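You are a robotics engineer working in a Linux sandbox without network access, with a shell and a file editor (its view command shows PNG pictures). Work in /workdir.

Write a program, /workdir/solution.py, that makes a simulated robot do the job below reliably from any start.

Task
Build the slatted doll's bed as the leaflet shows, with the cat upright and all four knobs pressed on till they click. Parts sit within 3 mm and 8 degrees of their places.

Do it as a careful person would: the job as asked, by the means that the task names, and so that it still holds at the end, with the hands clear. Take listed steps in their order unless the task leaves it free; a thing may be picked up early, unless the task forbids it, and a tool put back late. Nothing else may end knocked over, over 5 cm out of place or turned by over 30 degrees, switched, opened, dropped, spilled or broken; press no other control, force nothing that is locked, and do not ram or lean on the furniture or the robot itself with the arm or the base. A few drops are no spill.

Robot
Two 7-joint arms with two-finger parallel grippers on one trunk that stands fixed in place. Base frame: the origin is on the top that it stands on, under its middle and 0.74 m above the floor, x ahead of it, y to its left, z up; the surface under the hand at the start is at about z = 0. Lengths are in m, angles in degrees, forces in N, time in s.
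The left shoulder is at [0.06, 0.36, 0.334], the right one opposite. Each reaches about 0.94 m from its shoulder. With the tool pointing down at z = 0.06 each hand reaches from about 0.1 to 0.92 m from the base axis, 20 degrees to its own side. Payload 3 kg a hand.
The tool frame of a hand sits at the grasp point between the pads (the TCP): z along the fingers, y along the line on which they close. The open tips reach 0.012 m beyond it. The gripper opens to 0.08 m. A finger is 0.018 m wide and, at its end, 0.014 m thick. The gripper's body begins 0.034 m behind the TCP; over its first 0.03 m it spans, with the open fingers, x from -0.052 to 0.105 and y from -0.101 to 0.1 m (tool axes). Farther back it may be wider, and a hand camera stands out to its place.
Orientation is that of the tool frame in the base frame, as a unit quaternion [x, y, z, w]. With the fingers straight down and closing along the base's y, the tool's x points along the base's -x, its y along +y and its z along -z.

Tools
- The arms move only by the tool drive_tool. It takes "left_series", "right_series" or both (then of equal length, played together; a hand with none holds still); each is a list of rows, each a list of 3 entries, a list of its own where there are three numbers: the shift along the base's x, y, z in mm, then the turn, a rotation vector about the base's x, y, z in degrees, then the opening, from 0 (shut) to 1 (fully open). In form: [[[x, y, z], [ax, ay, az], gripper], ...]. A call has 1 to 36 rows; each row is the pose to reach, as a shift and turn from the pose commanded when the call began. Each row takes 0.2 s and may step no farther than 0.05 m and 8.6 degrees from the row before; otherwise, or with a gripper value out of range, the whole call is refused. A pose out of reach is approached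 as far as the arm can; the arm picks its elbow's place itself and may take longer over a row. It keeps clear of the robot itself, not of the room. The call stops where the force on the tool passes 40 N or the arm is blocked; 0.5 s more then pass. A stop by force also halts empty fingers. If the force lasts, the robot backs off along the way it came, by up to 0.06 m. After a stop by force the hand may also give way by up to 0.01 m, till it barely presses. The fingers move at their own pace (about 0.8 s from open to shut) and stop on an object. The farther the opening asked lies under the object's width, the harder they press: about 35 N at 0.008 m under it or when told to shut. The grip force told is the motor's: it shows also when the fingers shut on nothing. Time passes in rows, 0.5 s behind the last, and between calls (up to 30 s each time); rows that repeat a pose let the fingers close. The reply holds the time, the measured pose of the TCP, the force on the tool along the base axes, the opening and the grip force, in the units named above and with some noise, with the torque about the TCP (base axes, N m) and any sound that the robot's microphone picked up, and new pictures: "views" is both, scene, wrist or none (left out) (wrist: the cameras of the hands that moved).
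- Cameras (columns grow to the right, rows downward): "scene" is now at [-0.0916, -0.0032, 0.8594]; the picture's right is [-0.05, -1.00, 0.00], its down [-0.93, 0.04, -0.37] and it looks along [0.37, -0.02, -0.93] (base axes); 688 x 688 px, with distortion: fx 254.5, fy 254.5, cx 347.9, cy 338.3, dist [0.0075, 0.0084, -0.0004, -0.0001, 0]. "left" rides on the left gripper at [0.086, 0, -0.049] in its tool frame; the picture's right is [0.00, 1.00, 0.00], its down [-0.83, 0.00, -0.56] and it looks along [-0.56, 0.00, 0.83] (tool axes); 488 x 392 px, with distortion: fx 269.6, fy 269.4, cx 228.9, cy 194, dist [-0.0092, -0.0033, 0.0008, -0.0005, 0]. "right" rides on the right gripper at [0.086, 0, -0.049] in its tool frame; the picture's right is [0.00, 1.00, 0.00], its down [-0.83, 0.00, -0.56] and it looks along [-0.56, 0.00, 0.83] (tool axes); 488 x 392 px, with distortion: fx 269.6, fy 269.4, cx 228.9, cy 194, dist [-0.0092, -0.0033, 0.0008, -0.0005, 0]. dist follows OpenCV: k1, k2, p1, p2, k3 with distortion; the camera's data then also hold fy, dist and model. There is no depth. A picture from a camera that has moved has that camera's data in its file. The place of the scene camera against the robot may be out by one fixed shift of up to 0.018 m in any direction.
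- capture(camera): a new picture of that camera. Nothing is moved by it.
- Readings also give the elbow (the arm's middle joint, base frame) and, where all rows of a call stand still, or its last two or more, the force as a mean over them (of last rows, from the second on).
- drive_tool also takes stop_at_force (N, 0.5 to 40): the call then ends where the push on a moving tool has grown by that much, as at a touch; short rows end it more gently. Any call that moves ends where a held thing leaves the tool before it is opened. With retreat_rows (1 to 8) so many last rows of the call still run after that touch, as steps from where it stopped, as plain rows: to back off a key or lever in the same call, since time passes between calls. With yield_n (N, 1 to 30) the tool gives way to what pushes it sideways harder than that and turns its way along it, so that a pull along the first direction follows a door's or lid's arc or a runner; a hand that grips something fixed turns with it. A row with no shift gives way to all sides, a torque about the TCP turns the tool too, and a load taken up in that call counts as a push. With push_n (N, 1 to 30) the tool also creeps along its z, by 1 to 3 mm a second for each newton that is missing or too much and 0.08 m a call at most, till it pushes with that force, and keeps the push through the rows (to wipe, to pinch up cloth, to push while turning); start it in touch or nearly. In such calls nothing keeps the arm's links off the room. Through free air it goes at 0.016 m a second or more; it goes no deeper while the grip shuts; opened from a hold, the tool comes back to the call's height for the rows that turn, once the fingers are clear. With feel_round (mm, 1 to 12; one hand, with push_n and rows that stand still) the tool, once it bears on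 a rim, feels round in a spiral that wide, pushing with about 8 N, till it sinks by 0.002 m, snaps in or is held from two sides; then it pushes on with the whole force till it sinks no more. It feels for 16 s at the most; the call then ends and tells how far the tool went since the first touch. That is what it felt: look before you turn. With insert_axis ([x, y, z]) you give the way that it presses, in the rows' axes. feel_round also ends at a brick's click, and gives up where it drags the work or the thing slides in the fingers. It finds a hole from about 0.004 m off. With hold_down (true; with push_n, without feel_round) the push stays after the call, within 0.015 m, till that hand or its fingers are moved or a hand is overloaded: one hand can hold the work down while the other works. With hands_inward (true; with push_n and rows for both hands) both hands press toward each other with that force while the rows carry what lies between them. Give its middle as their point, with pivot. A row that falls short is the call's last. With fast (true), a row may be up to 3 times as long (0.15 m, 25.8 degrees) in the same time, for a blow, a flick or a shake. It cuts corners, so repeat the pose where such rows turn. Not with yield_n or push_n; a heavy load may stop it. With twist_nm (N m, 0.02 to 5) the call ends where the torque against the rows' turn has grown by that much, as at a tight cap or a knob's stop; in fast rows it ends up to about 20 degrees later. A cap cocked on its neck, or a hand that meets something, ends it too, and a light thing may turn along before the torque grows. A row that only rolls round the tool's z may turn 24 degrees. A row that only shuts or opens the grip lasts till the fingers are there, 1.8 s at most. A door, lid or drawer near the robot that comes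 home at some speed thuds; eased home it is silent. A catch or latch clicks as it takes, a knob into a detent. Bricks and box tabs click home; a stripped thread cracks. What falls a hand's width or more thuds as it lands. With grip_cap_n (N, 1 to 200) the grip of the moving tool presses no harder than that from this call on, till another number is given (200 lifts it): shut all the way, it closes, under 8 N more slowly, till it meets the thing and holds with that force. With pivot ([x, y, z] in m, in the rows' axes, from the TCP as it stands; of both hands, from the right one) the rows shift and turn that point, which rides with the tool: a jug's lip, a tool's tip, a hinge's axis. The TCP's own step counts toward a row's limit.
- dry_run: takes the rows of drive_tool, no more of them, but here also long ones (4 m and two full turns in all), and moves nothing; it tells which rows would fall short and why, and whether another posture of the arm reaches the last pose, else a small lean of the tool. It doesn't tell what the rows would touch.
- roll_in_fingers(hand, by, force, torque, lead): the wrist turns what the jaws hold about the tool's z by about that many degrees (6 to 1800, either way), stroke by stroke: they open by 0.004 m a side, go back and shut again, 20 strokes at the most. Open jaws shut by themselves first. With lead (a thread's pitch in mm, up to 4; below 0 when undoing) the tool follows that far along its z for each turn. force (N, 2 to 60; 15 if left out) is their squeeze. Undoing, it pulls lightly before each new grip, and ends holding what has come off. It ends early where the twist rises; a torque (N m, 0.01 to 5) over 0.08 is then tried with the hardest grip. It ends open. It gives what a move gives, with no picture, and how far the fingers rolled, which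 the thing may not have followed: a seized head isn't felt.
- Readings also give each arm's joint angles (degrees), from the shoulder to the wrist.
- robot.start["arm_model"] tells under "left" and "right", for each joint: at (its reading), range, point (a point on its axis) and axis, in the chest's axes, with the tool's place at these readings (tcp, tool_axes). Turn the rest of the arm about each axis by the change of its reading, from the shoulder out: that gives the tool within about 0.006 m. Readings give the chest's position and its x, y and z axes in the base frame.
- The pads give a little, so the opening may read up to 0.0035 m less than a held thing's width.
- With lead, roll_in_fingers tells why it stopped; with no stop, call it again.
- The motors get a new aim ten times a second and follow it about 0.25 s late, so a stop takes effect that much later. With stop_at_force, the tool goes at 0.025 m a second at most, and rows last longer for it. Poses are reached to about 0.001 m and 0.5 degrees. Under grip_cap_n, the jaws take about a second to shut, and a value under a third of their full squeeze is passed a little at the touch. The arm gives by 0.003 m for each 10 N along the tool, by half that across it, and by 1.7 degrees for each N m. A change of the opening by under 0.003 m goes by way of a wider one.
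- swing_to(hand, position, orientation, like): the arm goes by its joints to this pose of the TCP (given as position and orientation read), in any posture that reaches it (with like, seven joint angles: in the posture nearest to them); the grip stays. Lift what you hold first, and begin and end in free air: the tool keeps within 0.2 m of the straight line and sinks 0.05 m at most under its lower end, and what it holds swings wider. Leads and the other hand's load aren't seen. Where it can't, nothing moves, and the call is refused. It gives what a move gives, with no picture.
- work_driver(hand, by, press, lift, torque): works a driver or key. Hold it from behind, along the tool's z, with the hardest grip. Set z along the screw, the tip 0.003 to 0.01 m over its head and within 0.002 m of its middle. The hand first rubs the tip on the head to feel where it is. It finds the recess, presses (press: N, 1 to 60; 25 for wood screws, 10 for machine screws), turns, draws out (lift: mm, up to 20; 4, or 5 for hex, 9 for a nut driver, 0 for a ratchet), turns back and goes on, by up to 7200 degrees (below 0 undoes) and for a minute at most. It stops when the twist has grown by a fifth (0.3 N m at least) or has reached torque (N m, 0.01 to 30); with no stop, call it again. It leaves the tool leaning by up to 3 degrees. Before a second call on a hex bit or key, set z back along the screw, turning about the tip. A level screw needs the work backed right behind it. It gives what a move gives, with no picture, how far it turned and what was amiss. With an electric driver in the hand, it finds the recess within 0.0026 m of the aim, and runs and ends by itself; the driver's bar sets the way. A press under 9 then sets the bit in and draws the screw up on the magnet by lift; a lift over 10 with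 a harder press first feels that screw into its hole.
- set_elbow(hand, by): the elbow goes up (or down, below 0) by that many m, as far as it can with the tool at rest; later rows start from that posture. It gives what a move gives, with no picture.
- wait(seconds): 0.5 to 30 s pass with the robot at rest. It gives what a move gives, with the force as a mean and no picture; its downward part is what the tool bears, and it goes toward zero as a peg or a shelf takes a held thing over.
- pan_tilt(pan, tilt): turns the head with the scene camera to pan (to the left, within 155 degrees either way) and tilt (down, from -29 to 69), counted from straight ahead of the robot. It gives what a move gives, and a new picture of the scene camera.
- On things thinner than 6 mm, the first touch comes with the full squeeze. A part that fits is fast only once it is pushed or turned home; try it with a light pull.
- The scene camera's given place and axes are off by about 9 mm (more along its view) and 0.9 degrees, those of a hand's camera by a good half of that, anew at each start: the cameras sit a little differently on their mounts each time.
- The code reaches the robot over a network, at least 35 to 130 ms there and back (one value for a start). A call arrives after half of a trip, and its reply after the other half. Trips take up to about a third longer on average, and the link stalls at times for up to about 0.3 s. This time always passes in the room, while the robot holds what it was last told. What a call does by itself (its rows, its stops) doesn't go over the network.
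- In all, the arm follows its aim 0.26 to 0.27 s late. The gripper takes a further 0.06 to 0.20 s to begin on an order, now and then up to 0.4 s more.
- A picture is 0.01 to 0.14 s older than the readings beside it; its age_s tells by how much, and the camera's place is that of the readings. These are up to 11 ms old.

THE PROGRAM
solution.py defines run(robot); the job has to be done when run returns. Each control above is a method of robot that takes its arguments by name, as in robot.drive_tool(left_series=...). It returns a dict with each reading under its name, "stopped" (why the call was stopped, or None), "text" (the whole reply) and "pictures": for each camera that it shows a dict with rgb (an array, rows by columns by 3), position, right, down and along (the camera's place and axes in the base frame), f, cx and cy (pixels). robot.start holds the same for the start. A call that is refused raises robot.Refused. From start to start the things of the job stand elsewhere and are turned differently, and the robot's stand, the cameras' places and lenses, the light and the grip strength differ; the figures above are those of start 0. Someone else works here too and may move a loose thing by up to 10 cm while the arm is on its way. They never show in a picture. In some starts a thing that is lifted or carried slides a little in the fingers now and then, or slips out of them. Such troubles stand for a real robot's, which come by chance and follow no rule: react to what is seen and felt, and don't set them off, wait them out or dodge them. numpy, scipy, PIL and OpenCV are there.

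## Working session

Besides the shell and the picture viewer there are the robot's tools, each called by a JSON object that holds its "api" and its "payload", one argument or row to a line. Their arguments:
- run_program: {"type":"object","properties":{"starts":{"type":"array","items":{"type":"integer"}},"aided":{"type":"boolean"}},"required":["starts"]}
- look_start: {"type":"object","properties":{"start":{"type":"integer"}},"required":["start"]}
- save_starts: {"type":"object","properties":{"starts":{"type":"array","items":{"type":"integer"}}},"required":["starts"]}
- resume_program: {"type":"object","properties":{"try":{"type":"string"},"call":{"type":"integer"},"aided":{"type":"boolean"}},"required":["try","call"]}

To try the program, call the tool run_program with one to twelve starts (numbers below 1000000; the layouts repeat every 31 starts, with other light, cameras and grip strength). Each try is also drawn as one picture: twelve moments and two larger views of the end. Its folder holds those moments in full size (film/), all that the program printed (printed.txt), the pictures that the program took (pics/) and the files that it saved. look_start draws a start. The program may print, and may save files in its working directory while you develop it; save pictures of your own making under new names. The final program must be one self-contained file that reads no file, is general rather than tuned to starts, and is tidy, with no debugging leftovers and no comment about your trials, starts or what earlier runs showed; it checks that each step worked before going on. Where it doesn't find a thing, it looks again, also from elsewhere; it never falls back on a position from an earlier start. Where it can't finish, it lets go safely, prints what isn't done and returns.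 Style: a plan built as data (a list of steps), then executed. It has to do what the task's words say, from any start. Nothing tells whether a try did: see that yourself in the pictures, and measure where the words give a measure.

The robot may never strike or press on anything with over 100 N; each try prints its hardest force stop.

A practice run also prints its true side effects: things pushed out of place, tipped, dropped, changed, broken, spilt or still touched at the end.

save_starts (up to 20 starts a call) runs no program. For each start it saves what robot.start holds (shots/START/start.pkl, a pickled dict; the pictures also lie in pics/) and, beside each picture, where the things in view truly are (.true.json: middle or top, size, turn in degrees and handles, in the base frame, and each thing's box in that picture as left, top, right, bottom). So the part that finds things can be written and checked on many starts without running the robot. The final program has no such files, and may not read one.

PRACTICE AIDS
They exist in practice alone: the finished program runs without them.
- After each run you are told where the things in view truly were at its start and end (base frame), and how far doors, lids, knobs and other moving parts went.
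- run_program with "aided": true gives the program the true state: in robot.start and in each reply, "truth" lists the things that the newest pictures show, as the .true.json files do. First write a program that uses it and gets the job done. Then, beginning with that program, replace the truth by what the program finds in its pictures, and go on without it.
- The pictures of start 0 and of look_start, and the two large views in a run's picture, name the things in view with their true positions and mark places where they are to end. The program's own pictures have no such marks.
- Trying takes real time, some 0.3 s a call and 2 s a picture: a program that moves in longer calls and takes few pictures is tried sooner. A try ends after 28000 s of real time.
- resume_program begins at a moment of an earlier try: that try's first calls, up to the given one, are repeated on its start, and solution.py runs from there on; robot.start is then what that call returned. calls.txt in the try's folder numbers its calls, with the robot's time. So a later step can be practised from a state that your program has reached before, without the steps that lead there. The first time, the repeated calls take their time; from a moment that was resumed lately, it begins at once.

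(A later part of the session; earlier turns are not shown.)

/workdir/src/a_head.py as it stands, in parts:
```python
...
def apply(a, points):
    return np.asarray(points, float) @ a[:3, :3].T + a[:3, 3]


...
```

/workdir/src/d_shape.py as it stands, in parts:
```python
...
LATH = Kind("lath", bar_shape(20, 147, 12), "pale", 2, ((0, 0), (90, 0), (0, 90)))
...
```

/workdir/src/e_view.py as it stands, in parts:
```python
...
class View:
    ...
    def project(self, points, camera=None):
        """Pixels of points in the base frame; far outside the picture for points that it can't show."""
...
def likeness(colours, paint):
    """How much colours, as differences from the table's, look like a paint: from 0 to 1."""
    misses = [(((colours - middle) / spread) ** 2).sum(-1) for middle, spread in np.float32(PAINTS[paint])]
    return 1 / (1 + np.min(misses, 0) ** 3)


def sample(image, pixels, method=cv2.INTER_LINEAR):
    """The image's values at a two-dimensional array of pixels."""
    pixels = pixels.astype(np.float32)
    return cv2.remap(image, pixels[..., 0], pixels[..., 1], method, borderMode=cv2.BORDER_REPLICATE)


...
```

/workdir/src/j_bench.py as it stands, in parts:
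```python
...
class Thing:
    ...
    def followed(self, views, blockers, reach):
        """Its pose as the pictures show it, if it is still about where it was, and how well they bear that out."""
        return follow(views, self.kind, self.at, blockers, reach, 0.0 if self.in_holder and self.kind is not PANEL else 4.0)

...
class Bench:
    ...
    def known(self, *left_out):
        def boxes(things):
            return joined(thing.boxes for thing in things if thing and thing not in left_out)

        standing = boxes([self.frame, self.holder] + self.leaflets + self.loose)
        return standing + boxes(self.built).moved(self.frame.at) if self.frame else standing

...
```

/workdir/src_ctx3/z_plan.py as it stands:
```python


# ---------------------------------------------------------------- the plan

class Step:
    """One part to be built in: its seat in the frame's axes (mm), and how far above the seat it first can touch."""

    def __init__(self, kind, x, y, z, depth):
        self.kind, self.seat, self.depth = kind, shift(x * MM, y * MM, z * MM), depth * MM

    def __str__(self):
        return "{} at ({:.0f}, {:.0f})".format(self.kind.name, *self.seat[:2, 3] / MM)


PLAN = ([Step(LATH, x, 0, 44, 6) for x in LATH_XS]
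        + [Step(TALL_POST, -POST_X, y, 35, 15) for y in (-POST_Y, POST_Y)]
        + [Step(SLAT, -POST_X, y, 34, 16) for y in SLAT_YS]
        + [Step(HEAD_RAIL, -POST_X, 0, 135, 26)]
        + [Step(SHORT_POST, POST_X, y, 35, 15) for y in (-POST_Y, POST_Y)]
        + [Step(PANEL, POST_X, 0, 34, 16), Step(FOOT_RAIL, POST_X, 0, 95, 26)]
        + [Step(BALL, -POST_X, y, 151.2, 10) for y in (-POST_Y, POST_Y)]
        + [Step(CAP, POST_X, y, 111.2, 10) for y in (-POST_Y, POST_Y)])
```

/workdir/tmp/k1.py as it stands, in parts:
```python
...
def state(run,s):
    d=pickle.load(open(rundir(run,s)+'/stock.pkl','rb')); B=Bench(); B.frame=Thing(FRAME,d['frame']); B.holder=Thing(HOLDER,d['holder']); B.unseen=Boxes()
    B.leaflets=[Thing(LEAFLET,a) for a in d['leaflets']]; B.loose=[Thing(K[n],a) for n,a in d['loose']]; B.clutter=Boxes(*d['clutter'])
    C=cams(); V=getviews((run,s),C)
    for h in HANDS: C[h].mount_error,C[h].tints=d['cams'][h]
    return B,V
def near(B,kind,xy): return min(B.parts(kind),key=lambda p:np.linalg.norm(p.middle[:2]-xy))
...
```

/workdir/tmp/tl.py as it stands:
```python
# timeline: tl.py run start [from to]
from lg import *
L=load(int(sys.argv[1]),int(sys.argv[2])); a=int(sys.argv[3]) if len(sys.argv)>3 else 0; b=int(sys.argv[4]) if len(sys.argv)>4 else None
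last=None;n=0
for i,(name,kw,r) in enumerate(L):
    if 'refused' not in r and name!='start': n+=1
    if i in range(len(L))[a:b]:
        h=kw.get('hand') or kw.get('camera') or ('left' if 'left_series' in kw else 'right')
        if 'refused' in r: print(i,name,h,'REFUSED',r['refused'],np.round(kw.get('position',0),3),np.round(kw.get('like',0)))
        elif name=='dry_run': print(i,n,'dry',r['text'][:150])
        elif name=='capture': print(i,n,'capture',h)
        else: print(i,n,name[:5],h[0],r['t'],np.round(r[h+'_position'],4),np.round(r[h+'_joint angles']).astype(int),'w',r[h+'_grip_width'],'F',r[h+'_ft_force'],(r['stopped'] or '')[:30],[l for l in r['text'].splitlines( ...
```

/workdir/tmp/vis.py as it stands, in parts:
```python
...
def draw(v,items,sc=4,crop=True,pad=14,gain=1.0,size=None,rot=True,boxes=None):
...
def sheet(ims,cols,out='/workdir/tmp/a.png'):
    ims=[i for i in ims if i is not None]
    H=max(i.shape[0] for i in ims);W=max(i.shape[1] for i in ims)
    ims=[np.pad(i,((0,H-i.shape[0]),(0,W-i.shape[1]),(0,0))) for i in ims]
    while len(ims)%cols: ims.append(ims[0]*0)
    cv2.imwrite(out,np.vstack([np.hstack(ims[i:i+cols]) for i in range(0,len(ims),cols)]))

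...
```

```bash
cd /workdir && for s in 30 3109 6219 3112; do echo "== $s"; grep -n '!' runs/029_start$s/log.txt | head -1; cut -c1-250 runs/029_start$s/log.txt | awk '/ !/ && !f {f=1; print p2; print p1} f&&n<22 {print; n++} {p2=p1; p1=$0}'; done; ls runs/029_start15/pics | head -50 | tr '\n' ' '
```

```text
== 30
18: ! Trouble('there is no free way for the left arm') 501.1 [0.316 0.419 0.151]
slat [-117.   14.] r 450 c0.9 seen 0.69 p0.89 s0.9 [ 0. -2.] seen 0.74 p0.80 s0.9 [1.9 2.4] w-0.4  Fz -0.8 | frame 0.87 [-1.2 -0.1] 0.28 > [-0.1  0.2 -0.3] 
slat [-117.  -14.] l 479 c5.1 seen 0.55 p0.70 s0.9 [-0.4  0.5] seen 0.65 p0.94 s0.9 [-0.  -0.1] w-0.7  Fz 0.3
 ! Trouble('there is no free way for the left arm') 501.1 [0.316 0.419 0.151]

slat rest l 501 c1.5 down [ 0.1 -1.   0. ]
slat [-117.  -14.] r 517 c1.3 seen 0.48 p0.53 s1.0 [-0.  -1.1] seen 0.70 p0.91 s1.0 [-0.2 -0.9] w-0.3  | frame 0.86 [ 0.9 -0.2] 0.28 > [ 0.  -0.  -0.1] 
 CHECK frame 0.91 | 0.60 [ 0.1 -0.3  0.3] 0.3 | 0.61 [ 0.1  0.5 -1.4] 1.4 | 0.68 [-0.1 -0.1 -1.4] 1.4 | 0.72 [-0.1 -0.3 -1.4] 1.4
head rail [-117.    0.] r 556 c0.2 seen 0.74 p0.86 s1.0 [-0.1  0.3] seen 0.84 p0.79 s1.0 [-0.3  0.2] w-0.8  | frame 0.86 [-0.2 -0.2] 0.08 > [0.1 0.2 0.2] 
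 CHECK frame 0.94 | 0.56 [ 0.2 -0.5  0.4] 0.5
short post [117.  72.] r 588 c2.6 seen 0.68 p0.80 s1.0 [-0.2  0.7] seen 0.70 p0.85 s1.0 [ 0.9 -0.4] w-0.8  | frame 0.97 [ 0.1 -0. ] 0.02 > [0.7 0.  0.2] 
short post [117. -72.] l 619 c11.6 seen 0.73 p0.92 s1.0 [-0.6  0.1] seen 0.71 p0.73 s1.0 [0.6 0.6] w-0.5  | frame 0.97 [ 0.6 -0.3] 0.14 > [-0.1  0.2  0.3] 
 CHECK frame 0.98 | 0.56 [ 0.2 -0.2  0.2] 0.3 | 0.55 [ 0.1  0.3 -0.2] 0.2
panel [117.   0.] r 662 c6.3 seen 0.76 p0.94 s0.8 [-0.6  0.5] seen 0.72 p0.94 s0.8 [0.  0.9] w-1.0  Fz -0.3
 ! Trouble('there is no free way for the right arm') 689.5 [0.259 0.33  0.111]

panel [117.   0.] r 690 c7.6
 ! Trouble('there is no free way for the right arm') 689.5 [0.259 0.33  0.111]

panel rest r 690 c2.5 down [ 0.6  0.5 -0. ]
panel [117.   0.] l 710 c0.0 seen 0.47 p0.85 s1.0 [-2.1 -0. ] seen 0.81 p0.95 s1.0 [ 1.5 -0.2] w-0.6  | frame 0.96 [-0.3 -0.1] 0.04 > [ 0.2 -0.2 14.7] feel 4 [-0.3  0.2  0.1] 
 CHECK frame 0.82 | 0.50 [-0.1  0.9 -3. ] 3.6
 CHECK frame 0.82 | 0.59 [-0.3  0.3 -1.8] 1.8
foot rail [117.   0.] l 751 c0.2 seen 0.74 p0.78 s1.0 [0.3 0.3] seen 0.89 p0.89 s1.0 [0.1 0.1] w-0.9  | frame 0.97 [-0.4 -0.3] 0.06 > [-0.   0.  -0.3] 
 CHECK frame 0.81 | 0.69 [-0.4  0.   0.6] 0.7
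== 3109
31: ! Trouble('there is no free way for the right arm') 810.0 [0.208 0.252 0.113]
 CHECK frame 0.98 | 0.59 [ 0.1 -0.1 -0.7] 0.8 | 0.53 [0.2 0.4 0.1] 0.1
panel [117.   0.] r 784 c10.8 seen 0.52 p0.85 s0.8 [ 2.6 -2.1] seen 0.67 p0.67 s0.8 [-4.3 -1.4] w-0.6  Fz -0.7
 ! Trouble('there is no free way for the right arm') 810.0 [0.208 0.252 0.113]

panel rest r 810 c0.4 down [ 0.2 -0.   0.1]
panel [117.   0.] l 826 c1.8 seen 0.06 p0.01 s1.0 [-0.9 -5. ]
 ! Misplaced('a panel is not where it was') 838.0 [ 0.366 -0.18   0.112]
  gone ball knob 0.22 [0.393 0.308 0.017]
  fallen panel [0.63 0.67] (array([ 0.365, -0.144,  0.004]), array([-1.  ,  0.  ,  0.04]))
  fallen ball knob [0.25] (array([ 0.505, -0.418,  0.1  ]), array([-0.96,  0.  ,  0.27]))
  whole table

DRAG panel [50.  0.  0.] panel r 901 c31.9 seen 0.63 p0.86 s1.0 [0.9 3.8] seen 0.54 p0.86 s1.0 [-1.1 -1.2] press [ 0.2  0.6 -2.8] slid [50.1  0.   0. ] [-1.2 -0.9  3.6] None  gone ball knob 0.11 [0.393 0.308 0.017]
  fallen ball knob [0.] 
  whole table

panel pluck l 996 c5.9 seen 0.54 p0.84 s1.0 [-0.1  0.4] seen 0.64 p0.85 s1.0 [0.7 2.8] w-67.9 
 ! Misplaced('the fingers did not close on a panel') 1025.6 [ 0.426 -0.14   0.052]
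  gone panel 0.14 [ 0.41  -0.14   0.004]
  fallen panel [0.76] (array([ 0.411, -0.172,  0.003]), array([-1.,  0.,  0.]))

panel pluck r 1046 c4.8 seen 0.49 p0.86 s1.0 [-0.1 -0.7] seen 0.61 p0.85 s1.0 [-0.1  1. ] w-2.0 
panel rest r 1070 c0.9 down [ 0.2 -0.5  0.1]
panel pluck l 1100 c4.4 seen 0.57 p0.87 s1.0 [0.4 0.5] seen 0.63 p0.85 s1.0 [-0.5  0.3] w-1.9 
== 6219
13: ! Misplaced('a lath is not where it was') 371.4 [ 0.269 -0.23   0.083]
lath [80.  0.] l 339 c3.8 seen 0.59 p0.74 s1.0 [-0.6  0.2] seen 0.80 p0.92 s1.0 [-2.3  0.1] w-1.2  | frame 0.95 [-0.  -0.1] 0.06 > [ 0.3  0.3 -0.1] 
lath [-80.   0.] l 367 c6.8 seen 0.34 p0.27 s1.0 [-0.1  0.2]
 ! Misplaced('a lath is not where it was') 371.4 [ 0.269 -0.23   0.083]
  gone ball knob 0.41 [ 0.467 -0.058  0.017]
  fallen lath [0.88] (array([ 0.268, -0.266,  0.006]), array([0., 0., 1.]))
  fallen ball knob [0.39 0.  ] (array([ 0.468, -0.057,  0.017]), array([0., 0., 1.]))
  whole table

lath [-80.   0.] l 430 c6.8 seen 0.33 p0.27 s1.0 [-0.5  0.7]
 ! Misplaced('a lath is not where it was') 443.1 [ 0.27  -0.231  0.084]
  fallen lath [0.91] (array([ 0.269, -0.265,  0.006]), array([0., 0., 1.]))

lath [-80.   0.] l 462 c6.8 seen 0.38 p0.26 s1.0 [0.3 0.7] seen 0.85 p0.91 s0.8 [-1.7 -0.6] w-0.8  | frame 0.97 [0.1 0.2] 0.02 > [ 0.4 -0.5  0.6] 
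 CHECK frame 0.97 | 0.84 [ 0.9  0.4 -1.4] 1.6 | 0.85 [ 0.4 -0.2 -1.3] 1.3 | 0.89 [ 0.7  0.3 -1.4] 2.0 | 0.68 [ 0.1 -0.1 -0.7] 0.8 | 0.81 [ 0.6  0.3 -1.3] 1.6
tall post [-117.   72.] r 489 c0.1 seen 0.49 p0.58 s1.0 [-0.1 -0.1] seen 0.69 p0.66 s1.0 [-0.2 -0.2] w-0.8  Fz -0.7 | frame 0.97 [0.5 0.1] 0.01 > [ 0.  -0.4 13.5] feel 4 [-0.4 -0.6  0. ] 
tall post [-117.  -72.] r 527 c0.8 seen 0.70 p0.84 s1.0 [-0.5  0.4] seen 0.63 p0.69 s1.0 [-0.2 -0.4] w-0.5  Fz -0.9 | frame 0.97 [-0.3 -0.2] 0.01 > [-0.  -0.1 -0.3] 
 CHECK frame 0.98 | 0.74 [-0.3  0.   0.1] 0.1 | 0.74 [-0.3  0.5  0.1] 0.1
slat [-117.  -40.] r 563 c0.8 seen 0.27 p0.62 s0.9 [-5.9  3.8] seen 0.38 p0.91 s0.9 [-5.8  5.5] w-0.2  Fz 0.0 | frame 0.91 [-0.1  0.5] 0.02 > [ 0.9  0.4 15.8] feel 5 [ 3.1  0.2 -0.1] 
slat [-117.   14.] r 593 c0.8 seen 0.66 p0.61 s0.9 [-0.6 -2.9] seen 0.68 p0.94 s0.9 [4.3 1.4] w-0.2  Fz -0.5 | frame 0.90 [-0.  -0.3] 0.11 > [ 0.8  0.1 15.9] feel 7 [ 4.4 -0.1 -0.2] 
slat [-117.  -14.] r 626 c0.8 seen 0.69 p0.86 s0.9 [ 0.8 -1.9] seen 0.38 p0.61 s0.9 [-2.4  2.2] w-0.8  Fz -0.2 | frame 0.95 [-0.1  0.4] 0.01 > [-0.5  0.3 15.7] feel 7 [ 0.4 -0.6 -0.4] 
slat [-117.   40.] l 660 c6.1 seen 0.55 p0.71 s0.9 [-0.6 -0. ] seen 0.55 p0.94 s0.9 [ 2.8 -0.3] w-0.5  Fz 0.8 | frame 0.93 [-0.2 -0.4] 0.09 > [ 0.1 -0.3  1.2] 
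 CHECK frame 0.93 | 0.69 [ 0.   0.3 -1.6] 1.6 | 0.62 [ 0.2 -0.2 -1.9] 1.9 | 0.71 [ 0.1  0.  -1.7] 1.7 | 0.64 [-0.   0.2 -2. ] 2.0
head rail [-117.    0.] r 700 c0.3 seen 0.81 p0.85 s1.0 [-0.3  0.1] seen 0.83 p0.87 s1.0 [ 0.1 -0.1] w-0.5  | frame 0.89 [ 0.3 -0.2] 0.09 > [0.7 0.1 0.2] 
 CHECK frame 0.87 | 0.67 [0.5 0.6 0.8] 1.1
== 3112
11: ! Misplaced('no hand can bring a lath to its seat') 446.0 [0.266 0.653 0.516]
  whole table

 ! Misplaced('no hand can bring a lath to its seat') 446.0 [0.266 0.653 0.516]
  gone ball knob 0.36 [0.309 0.703 0.017]
  fallen ball knob [0.] 
  whole table

 ! Misplaced('no hand can bring a lath to its seat') 541.4 [0.266 0.653 0.516]
  gone ball knob 0.31 [0.309 0.703 0.017]
  fallen ball knob [0.] 
  whole table

 ! Misplaced('no hand can bring a lath to its seat') 636.5 [0.266 0.653 0.516]
  gone ball knob 0.35 [0.309 0.703 0.017]
  fallen ball knob [0.] 
  whole table

 ! Misplaced('no hand can bring a lath to its seat') 728.7 [0.266 0.653 0.516]
  gone ball knob 0.31 [0.309 0.703 0.017]
  fallen ball knob [0.] 
  whole table

 ! Misplaced('no hand can bring a lath to its seat') 820.5 [0.266 0.653 0.516]
  gone ball knob 0.31 [0.309 0.703 0.017]
000_left.json 000_left.png 000_right.json 000_right.png 000_scene.json 000_scene.png 007_left.json 007_left.png 010_left.json 010_left.png 012_left.json 012_left.png 015_left.json 015_left.png 017_left.json 017_left.png 020_left.json 020_left.png 024_right.json 024_right.png 026_right.json 026_right.png 029_right.json 029_right.png 031_right.json 031_right.png 033_right.json 033_right.png 038_right.json 038_right.png 041_right.json 041_right.png 043_right.json 043_right.png 046_right.json 046_right.png 052_left.json 052_left.png 055_left.json 055_left.png 057_left.json 057_left.png 060_left.json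 060_left.png 064_left.json 064_left.png 066_left.json 066_left.png 071_left.json 071_left.png 
```

```bash
cd /workdir && cat src/e_view.py | head -210
```

```text
# ---------------------------------------------------------------- pictures and fitting shapes to them

TO_LINEAR = ((np.arange(256) / 255) ** 2.2).astype(np.float32)
PAINTS = {"table": [((0, 0, 0), (0.24, 0.3, 9))],
          "orange": [((0.76, -1.8, 0), (0.38, 0.9, 9))],
          "brown": [((0.68, -0.5, -0.8), (0.2, 0.3, 1.5))],
          "purple": [((0.47, 0.65, 0), (0.35, 0.35, 9))],
          "pink": [((1.05, 0.22, 0), (0.45, 0.25, 9))],
          "pale": [((0.37, -0.55, 0.3), (0.17, 0.25, 1.5)), ((0.52, -0.74, 0.4), (0.16, 0.22, 0.8))],
          "white": [((0.13, -0.09, 1.0), (0.2, 0.2, 0.8)), ((0.29, -0.19, 0.2), (0.17, 0.17, 0.65))]}


class Camera:
    """What has been learnt of a camera: how it sits on its mount, and the tint that the table has in it."""

    def __init__(self):
        self.mount_error, self.tints = np.zeros(6), []


class View:
    """A picture from a hand's camera. What is learnt of that camera later on applies to it as well."""

    def __init__(self, picture, source, tool, body):
        axes = Rotation.from_matrix(np.array([picture["right"], picture["down"], picture["along"]]).T).as_matrix()
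        self.lens, self.source, self.body = picture, source, body
        self.light = TO_LINEAR[picture["rgb"]]
        self.tool = pose(tool[:3, 3], axes @ MOUNT[:3, :3].T)
        self.nominal = self.tool @ MOUNT
        if self.nominal[2, 3] > 0.33:
            source.tints.append(np.median(self.log_colours()[:260:4, ::4].reshape(-1, 3), 0))

    @property
    def camera(self):
        return self.nominal @ twist(self.source.mount_error)

    def log_colours(self):
        """Per pixel the logarithms of red to green, of blue to green and of the brightness."""
        mix = np.float32([[1, -1, 0], [0, -1, 1], [1 / 3] * 3])
        return cv2.transform(np.log(cv2.GaussianBlur(self.light, (0, 0), 0.8) + 0.003), mix)

    def colours(self):
        """The same, as differences from the table round about, which takes out the light and the camera's cast."""
        colours = self.log_colours()
        small, tint = colours[4::8, 4::8].copy(), np.median(self.source.tints, 0).astype(np.float32)
        table = np.zeros_like(small) + np.float32([tint[0], tint[1], np.median(small[..., 2])])
        width = min(0.05 * self.lens["f"] / self.nominal[2, 3] / 8, 12)
        for spread in ((0.17, 0.2, 9), (0.1, 0.12, 0.5), (0.08, 0.1, 0.35)):
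            weight = np.exp(-0.5 * (((small - table) / np.float32(spread)) ** 2).sum(2, keepdims=True))
            table = ((cv2.GaussianBlur(small * weight, (0, 0), width) + 0.01 * table)
                     / (cv2.GaussianBlur(weight, (0, 0), width)[..., None] + 0.01))
        return colours - cv2.resize(table, colours.shape[1::-1])

    def uncovered(self, boxes):
        """A mask of the pixels that show neither these boxes nor the robot."""
        boxes, mask = boxes + self.body, np.ones(self.light.shape[:2], np.float32)
        own = CORNERS[:, None] * boxes.half[:, None, None] + boxes.skin[:, None, None, None] * STAR
        where = inverse(self.camera) @ boxes.where
        for seen in own.reshape(len(boxes), -1, 3) @ where[:, :3, :3].transpose(0, 2, 1) + where[:, None, :3, 3]:
            if seen[:, 2].max() > 0.01:
                pixels = seen[:, :2] / np.maximum(seen[:, 2:], 0.01) * self.lens["f"] + [self.lens["cx"], self.lens["cy"]]
                cv2.fillConvexPoly(mask, cv2.convexHull(pixels.round().astype(np.int32)), 0)
        return mask

    def edge_field(self):
        """Per pixel, the doubled angle across the edge there as a vector: about 1 long on an edge of any contrast."""
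        soft = cv2.GaussianBlur(np.log(self.light + 0.01), (0, 0), 0.7)
        across, down = (cv2.Scharr(soft, -1, *way, scale=1 / 32) for way in ((1, 0), (0, 1)))
        xx, yy, xy = (across * across).sum(2), (down * down).sum(2), (across * down).sum(2)
        level = 1.6 * cv2.GaussianBlur(xx + yy, (0, 0), 1.6) + 4 * np.median(xx + yy) + 0.001
        return np.dstack([xx - yy, 2 * xy]) / level[..., None]

    def project(self, points, camera=None):
        """Pixels of points in the base frame; far outside the picture for points that it can't show."""
        seen = apply(inverse(self.camera if camera is None else camera), points)
        depth = np.maximum(seen[..., 2], 0.005)
        a, b = np.clip(seen[..., 0] / depth, -2, 2), np.clip(seen[..., 1] / depth, -2, 2)
        a = np.where(seen[..., 2] > 0.005, a, 2.0)
        k1, k2, p1, p2 = self.lens["dist"][:4]
        r2 = a * a + b * b
        bulge = 1 + k1 * r2 + k2 * r2 * r2
        u = self.lens["f"] * (a * bulge + 2 * p1 * a * b + p2 * (r2 + 2 * a * a)) + self.lens["cx"]
        v = self.lens["fy"] * (b * bulge + p1 * (r2 + 2 * b * b) + 2 * p2 * a * b) + self.lens["cy"]
        return np.stack([u, v], -1)

    def inside(self, pixels, border=2):
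        height, width = self.light.shape[:2]
        return ((pixels >= border) & (pixels < [width - 1 - border, height - 1 - border])).all(-1)


def likeness(colours, paint):
    """How much colours, as differences from the table's, look like a paint: from 0 to 1."""
    misses = [(((colours - middle) / spread) ** 2).sum(-1) for middle, spread in np.float32(PAINTS[paint])]
    return 1 / (1 + np.min(misses, 0) ** 3)


def sample(image, pixels, method=cv2.INTER_LINEAR):
    """The image's values at a two-dimensional array of pixels."""
    pixels = pixels.astype(np.float32)
    return cv2.remap(image, pixels[..., 0], pixels[..., 1], method, borderMode=cv2.BORDER_REPLICATE)


def visible_edges(view, shape, at, blockers, spacing=3.0):
    """Edge points (in the shape's axes) that the view shows, their pixels and their normals in the picture."""
    eye = view.camera[:3, 3]
    own_eye = apply(inverse(at), eye)
    points, tangents = shape.edges(own_eye, view.lens["f"], spacing)
    world = apply(at, points)
    pixels = view.project(world)
    run = view.project(apply(at, points + 1e-4 * tangents)) - pixels
    keep = view.inside(pixels) & (np.abs(run).max(1) > 0)
    keep[keep] = ~hidden(points[keep], own_eye, shape.cores, -0.4 * MM)
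    keep[keep] = ~hidden(world[keep], eye, view.body + blockers, 0.7 * MM)
    run = unit(run[keep])
    return points[keep], pixels[keep], np.stack([-run[:, 1], run[:, 0]], 1)


def contrast_across(view, pixels, normals, reach):
    """The change of colour at quarter pixels along each normal, up to reach to both sides."""
    steps = np.arange(-reach - 1.0, reach + 1.01, 0.25)
    lines = pixels[:, None] + steps[None, :, None] * normals[:, None]
    along = normals[:, None, ::-1] * [1, -1]
    profile = sum(sample(view.light, lines + k * along, cv2.INTER_CUBIC) for k in (-1, 0, 1)) / 3
    profile /= np.sqrt(np.maximum(profile.mean(1, keepdims=True), 0) + 0.01)
    return steps[2:-2], np.linalg.norm(profile[:, 4:] - profile[:, :-4], axis=2)


def match_edges(view, pixels, normals, reach):
    """How far along its normal each point's edge is in the picture, and how much that is worth (0 to 1)."""
    steps, change = contrast_across(view, pixels, normals, reach)
    middle = change[:, 2:-2]
    peaks = (middle >= change[:, 1:-3]) & (middle >= change[:, 3:-1])
    merit = peaks * np.sqrt(middle) * np.exp(-0.7 * (steps[2:-2] / reach) ** 2)
    rows, best = np.arange(len(pixels)), merit.argmax(1) + 2
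    before, top, after = change[rows, best - 2], change[rows, best], change[rows, best + 2]
    offset = steps[best] + np.clip(0.25 * (before - after) / np.minimum(before - 2 * top + after, -1e-6), -0.3, 0.3)
    return offset, np.clip((top - 0.015) / 0.06, 0, 1) * (merit.max(1) > 0)


def fit(model, spread, reaches=(3.0, 2.0, 1.5)):
    """Fits parameters, expected at zero with this spread, to the edges in pictures.

    model(values) lists (view, camera pose, shape, its pose, boxes in the way).
    Returns the values, their covariance and the share of the edges that the pictures bear out.
    """
    spread = np.array(spread, float)
    values, information, agreement = np.zeros(len(spread)), np.eye(len(spread)), 0.0
    for reach in reaches:
        matches = []
        for view, camera, shape, at, blockers in model(values * spread):
            seen_at = view.camera @ inverse(camera) @ at
            points, pixels, normals = visible_edges(view, shape, seen_at, blockers.moved(seen_at @ inverse(at)))
            offset, worth = match_edges(view, pixels, normals, reach) if len(points) else (np.zeros(0),) * 2
            matches.append((points, pixels + offset[:, None] * normals, normals, worth))
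        worth = np.concatenate([m[3] for m in matches])
        if worth.sum() < 6:
            return values * spread, np.diag(spread ** 2), 0.0

        def misses(x):
            return np.concatenate([((view.project(apply(at, points), camera) - aim) * normals).sum(1)
                                   for (view, camera, _, at, _), (points, aim, normals, _) in
                                   zip(model(x * spread), matches)])

        miss = misses(values)
        slopes = np.stack([misses(values + 1e-3 * e) - miss for e in np.eye(len(values))], 1) / 1e-3
        step = np.zeros(len(values))
        for scale in np.geomspace(reach / 2, reach / 5, 6):
            weight = worth / (1 + ((miss + slopes @ step) / scale) ** 2) ** 1.5
            information = (slopes.T * weight) @ slopes + np.eye(len(values))
            step = -np.linalg.solve(information, slopes.T @ (weight * miss) + values)
        values = values + step
        agreement = float((np.sqrt(worth) * (np.abs(miss + slopes @ step) < 0.8)).mean())
    return values * spread, np.linalg.inv(information) * np.outer(spread, spread), agreement


def search(views, shape, at, blockers, reach, turn_reach=0.0, step=None, doubt=8, plane=None):
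    """Slides and turns a shape in the x-y plane of a pose, by default the level; gives the pose that suits best.

    The score is a mean over the edge points in view and so many more (doubt) that count for nothing.
    """
    plane = shift(*apply(at, shape.middle)) if plane is None else plane
    pixel_sizes = [np.linalg.norm(view.nominal[:3, 3] - plane[:3, 3]) / view.lens["f"] for view in views]
    step = step or max(reach / 8, 0.6 * min(pixel_sizes))
    line = np.arange(-np.ceil(reach / step), np.ceil(reach / step) + 1) * step
    slides = np.stack(np.meshgrid(line, line), -1).reshape(-1, 2)
    lever = np.linalg.norm(apply(inverse(plane) @ at, shape.corners)[:, :2], axis=1).max()
    count = int(np.ceil(np.radians(turn_reach) * lever / (1.5 * step)))
    turned = [plane @ turn("z", angle) @ inverse(plane) @ at for angle in np.linspace(-turn_reach, turn_reach, 2 * count + 1)]
    total, counts = np.zeros((len(turned), len(slides))), np.full((len(turned), 1), doubt)
    for view, pixel in zip(views, pixel_sizes):
        field = None
        for k, candidate in enumerate(turned):
            points, pixels, normals = visible_edges(view, shape, candidate, blockers, max(2, shape.radius / pixel / 16))
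            if not len(points):
                continue
            if field is None:
                field = cv2.GaussianBlur(view.edge_field, (0, 0), max(0.3, 0.5 * step / pixel))
            world = apply(candidate, points)
            slopes = np.stack([view.project(world + 1e-3 * e) - pixels for e in plane[:3, :2].T], 1) / 1e-3
            doubled = np.stack([normals[:, 0] ** 2 - normals[:, 1] ** 2, 2 * normals[:, 0] * normals[:, 1]], 1)
            total[k] += np.einsum("psk,pk->s", sample(field, pixels[:, None] + slides @ slopes), np.float32(doubled))
            counts[k] += len(points)
    i, j = np.unravel_index((total / counts).argmax(), total.shape)
    return shift(*plane[:3, :2] @ slides[j]) @ turned[i], float(total[i, j] / counts[i, 0])
```

```bash
cd /workdir && cat tmp/vis.py tmp/k1.py tmp/tl.py | head -90; python tmp/tl.py 029 15 205 222 2>&1 | cut -c1-170 | head -20; sed -n 1,135p src/i_find.py
```

```text
import sys; sys.path.insert(0,'/workdir/tmp')
from lg import *
import glob
exec(''.join(open(f).read() for f in sorted(glob.glob('/workdir/src/[a-y]_*.py'))))
ERR0={'left':np.array([.58,-1.27,-3.13,6.15,6.29,2.37])*1e-3,'right':np.array([3.28,2.08,-2.14,8.83,3.01,0])*1e-3,'scene':np.zeros(6)}
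def cams(err=None):
    c={h:Camera() for h in HANDS}
    for h in HANDS:
        if err is not None: c[h].mount_error=err[h]
    return c
def rtool(r,h): return pose(r[h+'_position'],Rotation.from_quat(r[h+'_orientation']).as_matrix())
def getviews(run,C,only=None):
    V=[];last=None
    for i,(n,kw,r) in enumerate(load(run)):
        if 'left_position' in r: last=r
        if n!='capture' or (only is not None and not only(i,len(V))): continue
        for h,p in r.get('pictures',{}).items():
            if h=='scene': continue
            o=OTHER[h]; q=last[o+'_joint angles']
            body=MAST+PEDESTALS+arm_boxes(o,q)+hand_boxes(last[o+'_grip_width']).moved(rtool(last,o))+finger_boxes(last[h+'_grip_width']).moved(rtool(last,h))
            v=View(p,C[h],rtool(last,h),body); v.name=h; v.rgb=p['rgb']; v.call=i; v.r=last; V.append(v)
    return V
def draw(v,items,sc=4,crop=True,pad=14,gain=1.0,size=None,rot=True,boxes=None):
    im=cv2.resize(np.clip(v.rgb[...,::-1]*gain,0,255).astype('u1'),None,fx=sc,fy=sc,interpolation=cv2.INTER_CUBIC); allp=[]
    for it in items:
        shape,at=it[:2]; bl=it[2] if len(it)>2 else Boxes()
        P,uv,n=visible_edges(v,shape,at,bl); allp.append(uv)
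        for u in uv: cv2.circle(im,tuple(int(round(c*4)) for c in (u+0.5)*sc-0.5),4,(0,0,255),-1,cv2.LINE_AA,2)
    for w,h in (zip(boxes.where,boxes.half+boxes.skin[:,None]) if boxes is not None else ()):
        if (apply(inverse(v.camera),apply(w,CORNERS*h))[:,2]<0.02).any(): continue
        c=(v.project(apply(w,CORNERS*h))+0.5)*sc-0.5
        for i in range(8):
            for b in (1,2,4):
                if not i&b: cv2.line(im,tuple(int(a) for a in c[i]),tuple(int(a) for a in c[i|b]),(0,255,0),1,cv2.LINE_AA)
    if crop:
        allp=np.concatenate(allp)
        if len(allp)==0: return None
        lo=np.maximum(allp.min(0)-pad,0)*sc; hi=(allp.max(0)+pad)*sc
        im=im[int(lo[1]):int(hi[1]),int(lo[0]):int(hi[0])]
    if size: 
        k=size/max(im.shape[:2]); im=cv2.resize(im,None,fx=k,fy=k,interpolation=cv2.INTER_AREA if k<1 else cv2.INTER_CUBIC)
    return np.ascontiguousarray(im[::-1,::-1]) if rot and v.name!='scene' else im
def sheet(ims,cols,out='/workdir/tmp/a.png'):
    ims=[i for i in ims if i is not None]
    H=max(i.shape[0] for i in ims);W=max(i.shape[1] for i in ims)
    ims=[np.pad(i,((0,H-i.shape[0]),(0,W-i.shape[1]),(0,0))) for i in ims]
    while len(ims)%cols: ims.append(ims[0]*0)
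    cv2.imwrite(out,np.vstack([np.hstack(ims[i:i+cols]) for i in range(0,len(ims),cols)]))

KIND={'doll bed frame':FRAME,'bed lath':LATH,'headboard slat':SLAT,'footboard panel':PANEL,'tall bed post':TALL_POST,'short bed post':SHORT_POST,'head rail':HEAD_RAIL,'foot rail':FOOT_RAIL,'ball knob':BALL,'flat knob':CAP,'slat holder':HOLDER}
def truth_of(run):
    out=[]
    for n,kw,r in load(run):
        for t in r.get('truth') or []:
            if not any(t['name']==o['name'] and np.linalg.norm(np.subtract(t['centre'],o['centre']))<0.01 for o in out): out.append(t)
    return out
def true_pose(t):
    k=KIND[t['name']]; return shift(*t['centre'][:2])@turn('z',t['yaw'])
SURVEYS={s:14 for s in (0,12,16)}|{s:15 for s in (1,2,3,4,5,6,7,8,9,10,11,13)}
def zero(): return {k:np.zeros(6) for k in ERR0}
def calibrated(run):
    """views of a full run with cameras calibrated as in the run"""
    C=cams(); V=getviews(run,C); n=next(i for i,v in enumerate(V) if v.r[v.name+'_grip_width']<.07 or i==len(V)-1)
    S=V[:n]; F=find([v for v in S if v.nominal[2,3]>.38][:11],FRAME,Boxes(),least=.2)[0][1]; F=calibrate(S[:11],F,Boxes())[0]; F=calibrate(S,F,Boxes())[0]
    F=max((track_frame(S[-6:],a,Boxes()) for a in (F,F@turn('z',180))),key=lambda f:f[1])[0]; F=calibrate(S,F,Boxes())[0]
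    return V,F,n
from vis import *
import time
exec(open('/workdir/src/z_plan.py').read())
K={k.name:k for k in KIT}
def state(run,s):
    d=pickle.load(open(rundir(run,s)+'/stock.pkl','rb')); B=Bench(); B.frame=Thing(FRAME,d['frame']); B.holder=Thing(HOLDER,d['holder']); B.unseen=Boxes()
    B.leaflets=[Thing(LEAFLET,a) for a in d['leaflets']]; B.loose=[Thing(K[n],a) for n,a in d['loose']]; B.clutter=Boxes(*d['clutter'])
    C=cams(); V=getviews((run,s),C)
    for h in HANDS: C[h].mount_error,C[h].tints=d['cams'][h]
    return B,V
def near(B,kind,xy): return min(B.parts(kind),key=lambda p:np.linalg.norm(p.middle[:2]-xy))
if __name__=='__main__':
    B,V=state(28,1)
    for v in V[:0]:
        if 120<v.r['t']<215: print(v.call,v.name,v.r['t'],v.camera[:3,3].round(2),v.camera[:3,2].round(2))
    B.loose.remove(near(B,LATH,(.175,-.034)))
    W=[v for v in V if 146<v.r['t']<180][:6]
    import vis; vis.VERBOSE=2
    reg=np.array([.322,-.004])+np.array([[-.25],[.25]])
    same=B.known(*(t for t in B.things() if t.kind.paint!='pale'))
    t=time.time(); P,m=painted_points(W,'pale',reg,B.known(),same); print(len(P),time.time()-t)
    print(streaks(P,m,.147),time.time()-t)
    sc,at=find_tumbled(W,LATH,B.known(),same,reg); print(sc,at,time.time()-t)
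    sheet([draw(v,[(LATH.shape,at,B.known())],size=420) for v in W],3)
205 202 capture left
206 203 swing l 381.1 [ 0.2933 -0.2634  0.2135] [ 63  24   3 106  31  45  89] w 0.0361 F [1.6, 1.4, -1.2]  
207 204 capture left
208 205 swing l 387.2 [ 0.3501 -0.2946  0.1996] [  60   38    7   84   -4   60 -132] w 0.0361 F [-0.2, -0.8, -0.4]  
209 206 capture left
210 207 swing l 389.5 [ 0.3339 -0.2225  0.1998] [ 62  24   3 105  -1  50 -70] w 0.0361 F [-0.3, -0.4, -0.3]  
211 208 capture left
212 209 swing l 394.3 [ 0.2794 -0.2366  0.0838] [ 65  33   6 121  11   6 -22] w 0.0361 F [0.3, -0.1, 0.4]  
213 210 capture left
214 211 swing l 397.3 [ 0.3509 -0.2714  0.2504] [  63   28    4   92  -10   58 -108] w 0.0361 F [0.0, 0.0, -0.8]  
215 212 capture left
216 213 swing l 401.9 [ 0.3172 -0.2706  0.2578] [62 38 -3 75 29 85 53] w 0.0361 F [0.3, -0.3, -0.7]  
217 214 capture left
218 215 swing l 403.5 [ 0.2927 -0.2788  0.2127] [69 47 -2 63 10 93 20] w 0.0361 F [-0.2, 0.4, -0.9]  
219 216 capture left
220 217 swing l 406.0 [ 0.2931 -0.2634  0.2128] [ 62  24   3 106  31  45  89] w 0.0361 F [0.2, 0.8, -0.1]  
221 218 capture left


# ---------------------------------------------------------------- finding things in pictures

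CELL = 0.0025
WHOLE_TABLE = np.array([[-0.1, -0.85], [0.75, 1.1]])
LIKELY, SURE = 0.42, 0.62
FREE_SPREAD = (0.004, 0.004, 0.004, 0.08, 0.08, 0.08)


def overhead(views, paint, height, region, blockers):
    """A map of a level: how much of the paint the pictures show at each cell, and how many of them show the cell."""
    xs, ys = (np.arange(low, high, CELL) for low, high in region.T)
    votes, count = np.zeros((2, len(xs), len(ys)), np.float32)
    corners = np.stack(np.meshgrid(region[0, 0] + CELL * (np.arange(len(xs) // 4 + 1) * 4 + 1.5),
                                   region[0, 1] + CELL * (np.arange(len(ys) // 4 + 1) * 4 + 1.5), height,
                                   indexing="ij"), -1)[:, :, 0]
    for view in views:
        pixels = cv2.resize(np.float32(view.project(corners)), None, fx=4, fy=4)[:len(xs), :len(ys)]
        shown = cv2.remap(view.uncovered(blockers), pixels, None, cv2.INTER_LINEAR)
        votes += shown * sample(likeness(view.colours, paint), pixels)
        count += shown
    return votes, count


def footprint(shape, at):
    """A mask of the cells that a shape covers from above, about its middle."""
    size = int(shape.radius / CELL) + 5
    mask = np.zeros((2 * size + 1,) * 2, np.uint8)
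    pieces = shape.hulls or np.split(shape.corners, len(shape.boxes))
    for piece in pieces:
        cells = ((piece - shape.middle) @ at[:2, :3].T / CELL + size)[:, ::-1]
        cv2.fillConvexPoly(mask, cv2.convexHull((cells * 16).astype(np.int32)), 1, shift=4)
    return mask


def proposals(views, kind, rest, region, blockers, most):
    """The poses, in one way of resting, at which patches of the kind's paint have its outline: a list for each."""
    middle = apply(rest, kind.shape.middle)
    votes, count = overhead(views, kind.paint, middle[2] + 0.2 * (middle[2] - rest_height(kind, rest)), region, blockers)
    share = votes / (count + 0.6)
    lever = np.linalg.norm((apply(rest, kind.shape.corners) - middle)[:, :2], axis=1).max()
    period = 360 / kind.alike if abs(rest[2, 2]) > 0.9 else 360
    yaws = np.arange(0, period, min(30.0, np.degrees(0.011 / lever)))
    best, best_yaw = np.zeros((2,) + share.shape, np.float32)
    for yaw in yaws:
        mask = footprint(kind.shape, turn("z", yaw) @ rest)
        inner = cv2.erode(mask, np.ones((2, 2))) if mask.sum() > 60 else mask
        ring = cv2.dilate(mask, np.ones((7, 7))) - cv2.dilate(mask, np.ones((3, 3)))
        match = cv2.filter2D(share, -1, np.float32(inner / inner.sum() - 0.8 * ring / ring.sum()))
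        best_yaw[match > best] = yaw
        best = np.maximum(best, match)
    cells = np.argwhere((best == ndimage.maximum_filter(best, 9)) & (best > max(0.15, 0.25 * best.max())))
    cells = sorted(cells, key=lambda cell: -best[tuple(cell)])[:most]
    flips = (0, 180) if period > 180 else (0,)
    return [[shift(*region[0] + CELL * cell) @ turn("z", best_yaw[tuple(cell)] + flip) @ shift(*-middle[:2]) @ rest
             for flip in flips] for cell in cells]


def rest_height(kind, at):
    return apply(at, np.concatenate(kind.shape.hulls or [kind.shape.corners]))[:, 2].min()


def paint_share(views, kind, at, blockers):
    """How much of a thing that the pictures can show has its paint, and how many pictures' worth they show."""
    cores = kind.shape.cores
    sizes = cores.half.prod(1)
    random = np.random.default_rng(0)
    which = random.choice(len(cores), 60, p=sizes / sizes.sum())
    points = apply(at, cores.where[which, :3, 3] + random.uniform(-1, 1, (60, 3)) * np.maximum(cores.half[which] - 0.002, 0))
    shares = [np.zeros(0)]
    for view in views:
        pixels = view.project(points)
        shown = view.inside(pixels) & ~hidden(points, view.camera[:3, 3], view.body + blockers)
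        shares.append(likeness(sample(view.colours, pixels[None])[0], kind.paint)[shown])
    shares = np.concatenate(shares)
    return float(shares.sum() / (len(shares) + 3)), len(shares) / len(points)


def best_views(views, kind, at, blockers, most=4):
    """The pictures that show most of a thing's edges, for its size in them."""
    worth = [len(visible_edges(view, kind.shape, at, blockers, 4.0)[0]) for view in views]
    return [views[k] for k in np.argsort(worth)[::-1][:most] if worth[k] >= 4]


def borne_out(views, kind, at, blockers, agreement):
    """How well pictures bear out a thing's pose (0 to 1), by its fitted edges, its outline and its paint."""
    painted, shown = paint_share(views, kind, at, blockers)
    outline = search(views, kind.shape, at, blockers, 0.0)[1]
    print('   ', kind.name, at[:3, 3].round(3), round(at[2, 2], 2), 'agree %.2f outline %.2f paint %.2f shown %.1f' % (agreement, outline, painted, shown)) if VERBOSE > 1 else 0  #DEV
    return (agreement + outline) / 2 * min(1.0, 0.3 + painted) * min(1.0, 0.65 + shown / 4)


def follow(views, kind, at, blockers, reach=0.006, turn_reach=6.0):
    """Fixes a resting thing that is about at a pose. Gives its pose and how well the pictures bear it out (0 to 1)."""
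    views = best_views(views, kind, at, blockers)
    if not views:
        return at, 0.0
    turns = turn_reach > 0 and (kind.alike < ROUND or abs(at[2, 2]) < 0.9)
    at = search(views, kind.shape, at, blockers, reach, turn_reach * turns)[0]
    spread = np.multiply(LEVEL_SPREAD, [1, 1, max(turns, 1e-3)])
    values, _, agreement = fit(lambda v: [(view, view.camera, kind.shape, on_level(at, v), blockers) for view in views], spread)
    return on_level(at, values), borne_out(views, kind, on_level(at, values), blockers, agreement)


def follow_freely(views, kind, at, blockers, spread=FREE_SPREAD):
    """The same for a thing that may also be higher, lower or tilted."""
    def placed(values):
        return at @ shift(*kind.shape.middle) @ twist(values) @ shift(*-kind.shape.middle)

    values, _, agreement = fit(lambda v: [(view, view.camera, kind.shape, placed(v), blockers) for view in views],
                               spread, (6.0, 4.0, 2.5, 1.5))
    return placed(values), borne_out(views, kind, placed(values), blockers, agreement)


def track_frame(views, at, blockers):
    """The frame's pose from close by, where it was last seen or a few millimetres off; and how sure that is."""
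    def fitted(start, reaches):
        values, _, agreement = fit(lambda v: [(view, view.camera, FRAME.shape, on_level(start, v), blockers)
                                              for view in views], [0.002, 0.002, 0.005], reaches)
        return on_level(start, values), agreement

    found = fitted(at, (4.0, 2.5, 1.5))
    if found[1] < 0.8:
        slid = search(views, FRAME.shape, at, blockers, 0.009, 4.0)[0]
        found = max(found, fitted(slid, (3.0, 2.0, 1.5)), key=lambda item: item[1])
    return found


def find(views, kind, blockers, region=WHOLE_TABLE, wanted=1, least=LIKELY):
    """The likeliest poses of so many things of a kind, as (score, pose)."""
    found = []
    for rest in kind.rests:
        for guesses in proposals(views, kind, rest, region, blockers, wanted + 4):
            for guess in guesses:
```

```bash
cd /workdir/tmp && cat > m1.py <<'EOF'
from k1 import *
ims=[]
for s,t,xy in ((15,217.2,(.285,-.271)),(3111,268.9,(.307,-.309)),(6219,371.4,(.268,-.266))):
    B,V=state(29,s); p=near(B,LATH,xy); v=min(V,key=lambda v:abs(v.r['t']-t))
    at,sc=p.followed([v],B.known(p),.005)
    ims.append(draw(v,[(LATH.shape,at)],sc=1,crop=False))
    lk=(likeness(v.colours,'pale')*255).astype('u1'); ims.append(cv2.cvtColor(lk,cv2.COLOR_GRAY2BGR)[::-1,::-1].copy())
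    px=v.project(apply(at,[[0,y,.012] for y in (-.06,-.03,0,.03,.06)])); print(s,sample(v.colours,px[None])[0].round(2).tolist())
    px=v.project(apply(at,[[x,y,.006] for y in (-.03,.03) for x in (-.01,.01)])); print(s,sample(v.colours,px[None])[0].round(2).tolist())
sheet(ims,2)
EOF
python m1.py
```

```text
15 [[0.3499999940395355, -0.46000000834465027, 0.23999999463558197], [0.2800000011920929, -0.30000001192092896, 0.6100000143051147], [0.23000000417232513, -0.25, 0.7400000095367432], [0.25, -0.2800000011920929, 0.6399999856948853], [0.3100000023841858, -0.3799999952316284, 0.30000001192092896]]
15 [[0.25999999046325684, -0.2800000011920929, 0.6399999856948853], [0.6100000143051147, -0.75, -2.8299999237060547], [0.25, -0.28999999165534973, 0.6499999761581421], [0.5899999737739563, -0.7799999713897705, -2.890000104904175]]
3111 [[0.23000000417232513, -0.23000000417232513, 0.5600000023841858], [0.2199999988079071, -0.20999999344348907, 0.75], [0.2199999988079071, -0.2199999988079071, 0.7099999785423279], [0.27000001072883606, -0.3100000023841858, 0.3199999928474426], [0.3400000035762787, -0.4699999988079071, 0.03999999910593033]]
3111 [[0.2199999988079071, -0.20000000298023224, 0.7699999809265137], [0.6399999856948853, -0.7900000214576721, -2.950000047683716], [0.27000001072883606, -0.3100000023841858, 0.3700000047683716], [0.6499999761581421, -0.8600000143051147, -3.190000057220459]]
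6219 [[0.38999998569488525, -0.5299999713897705, 0.07000000029802322], [0.25, -0.2800000011920929, 0.41999998688697815], [0.23000000417232513, -0.2199999988079071, 0.5400000214576721], [0.2199999988079071, -0.23000000417232513, 0.5600000023841858], [0.3199999928474426, -0.41999998688697815, 0.3199999928474426]]
6219 [[0.25999999046325684, -0.2800000011920929, 0.41999998688697815], [0.7900000214576721, -0.949999988079071, -1.7899999618530273], [0.23000000417232513, -0.20999999344348907, 0.5799999833106995], [0.7200000286102295, -0.8399999737739563, -2.0]]
```

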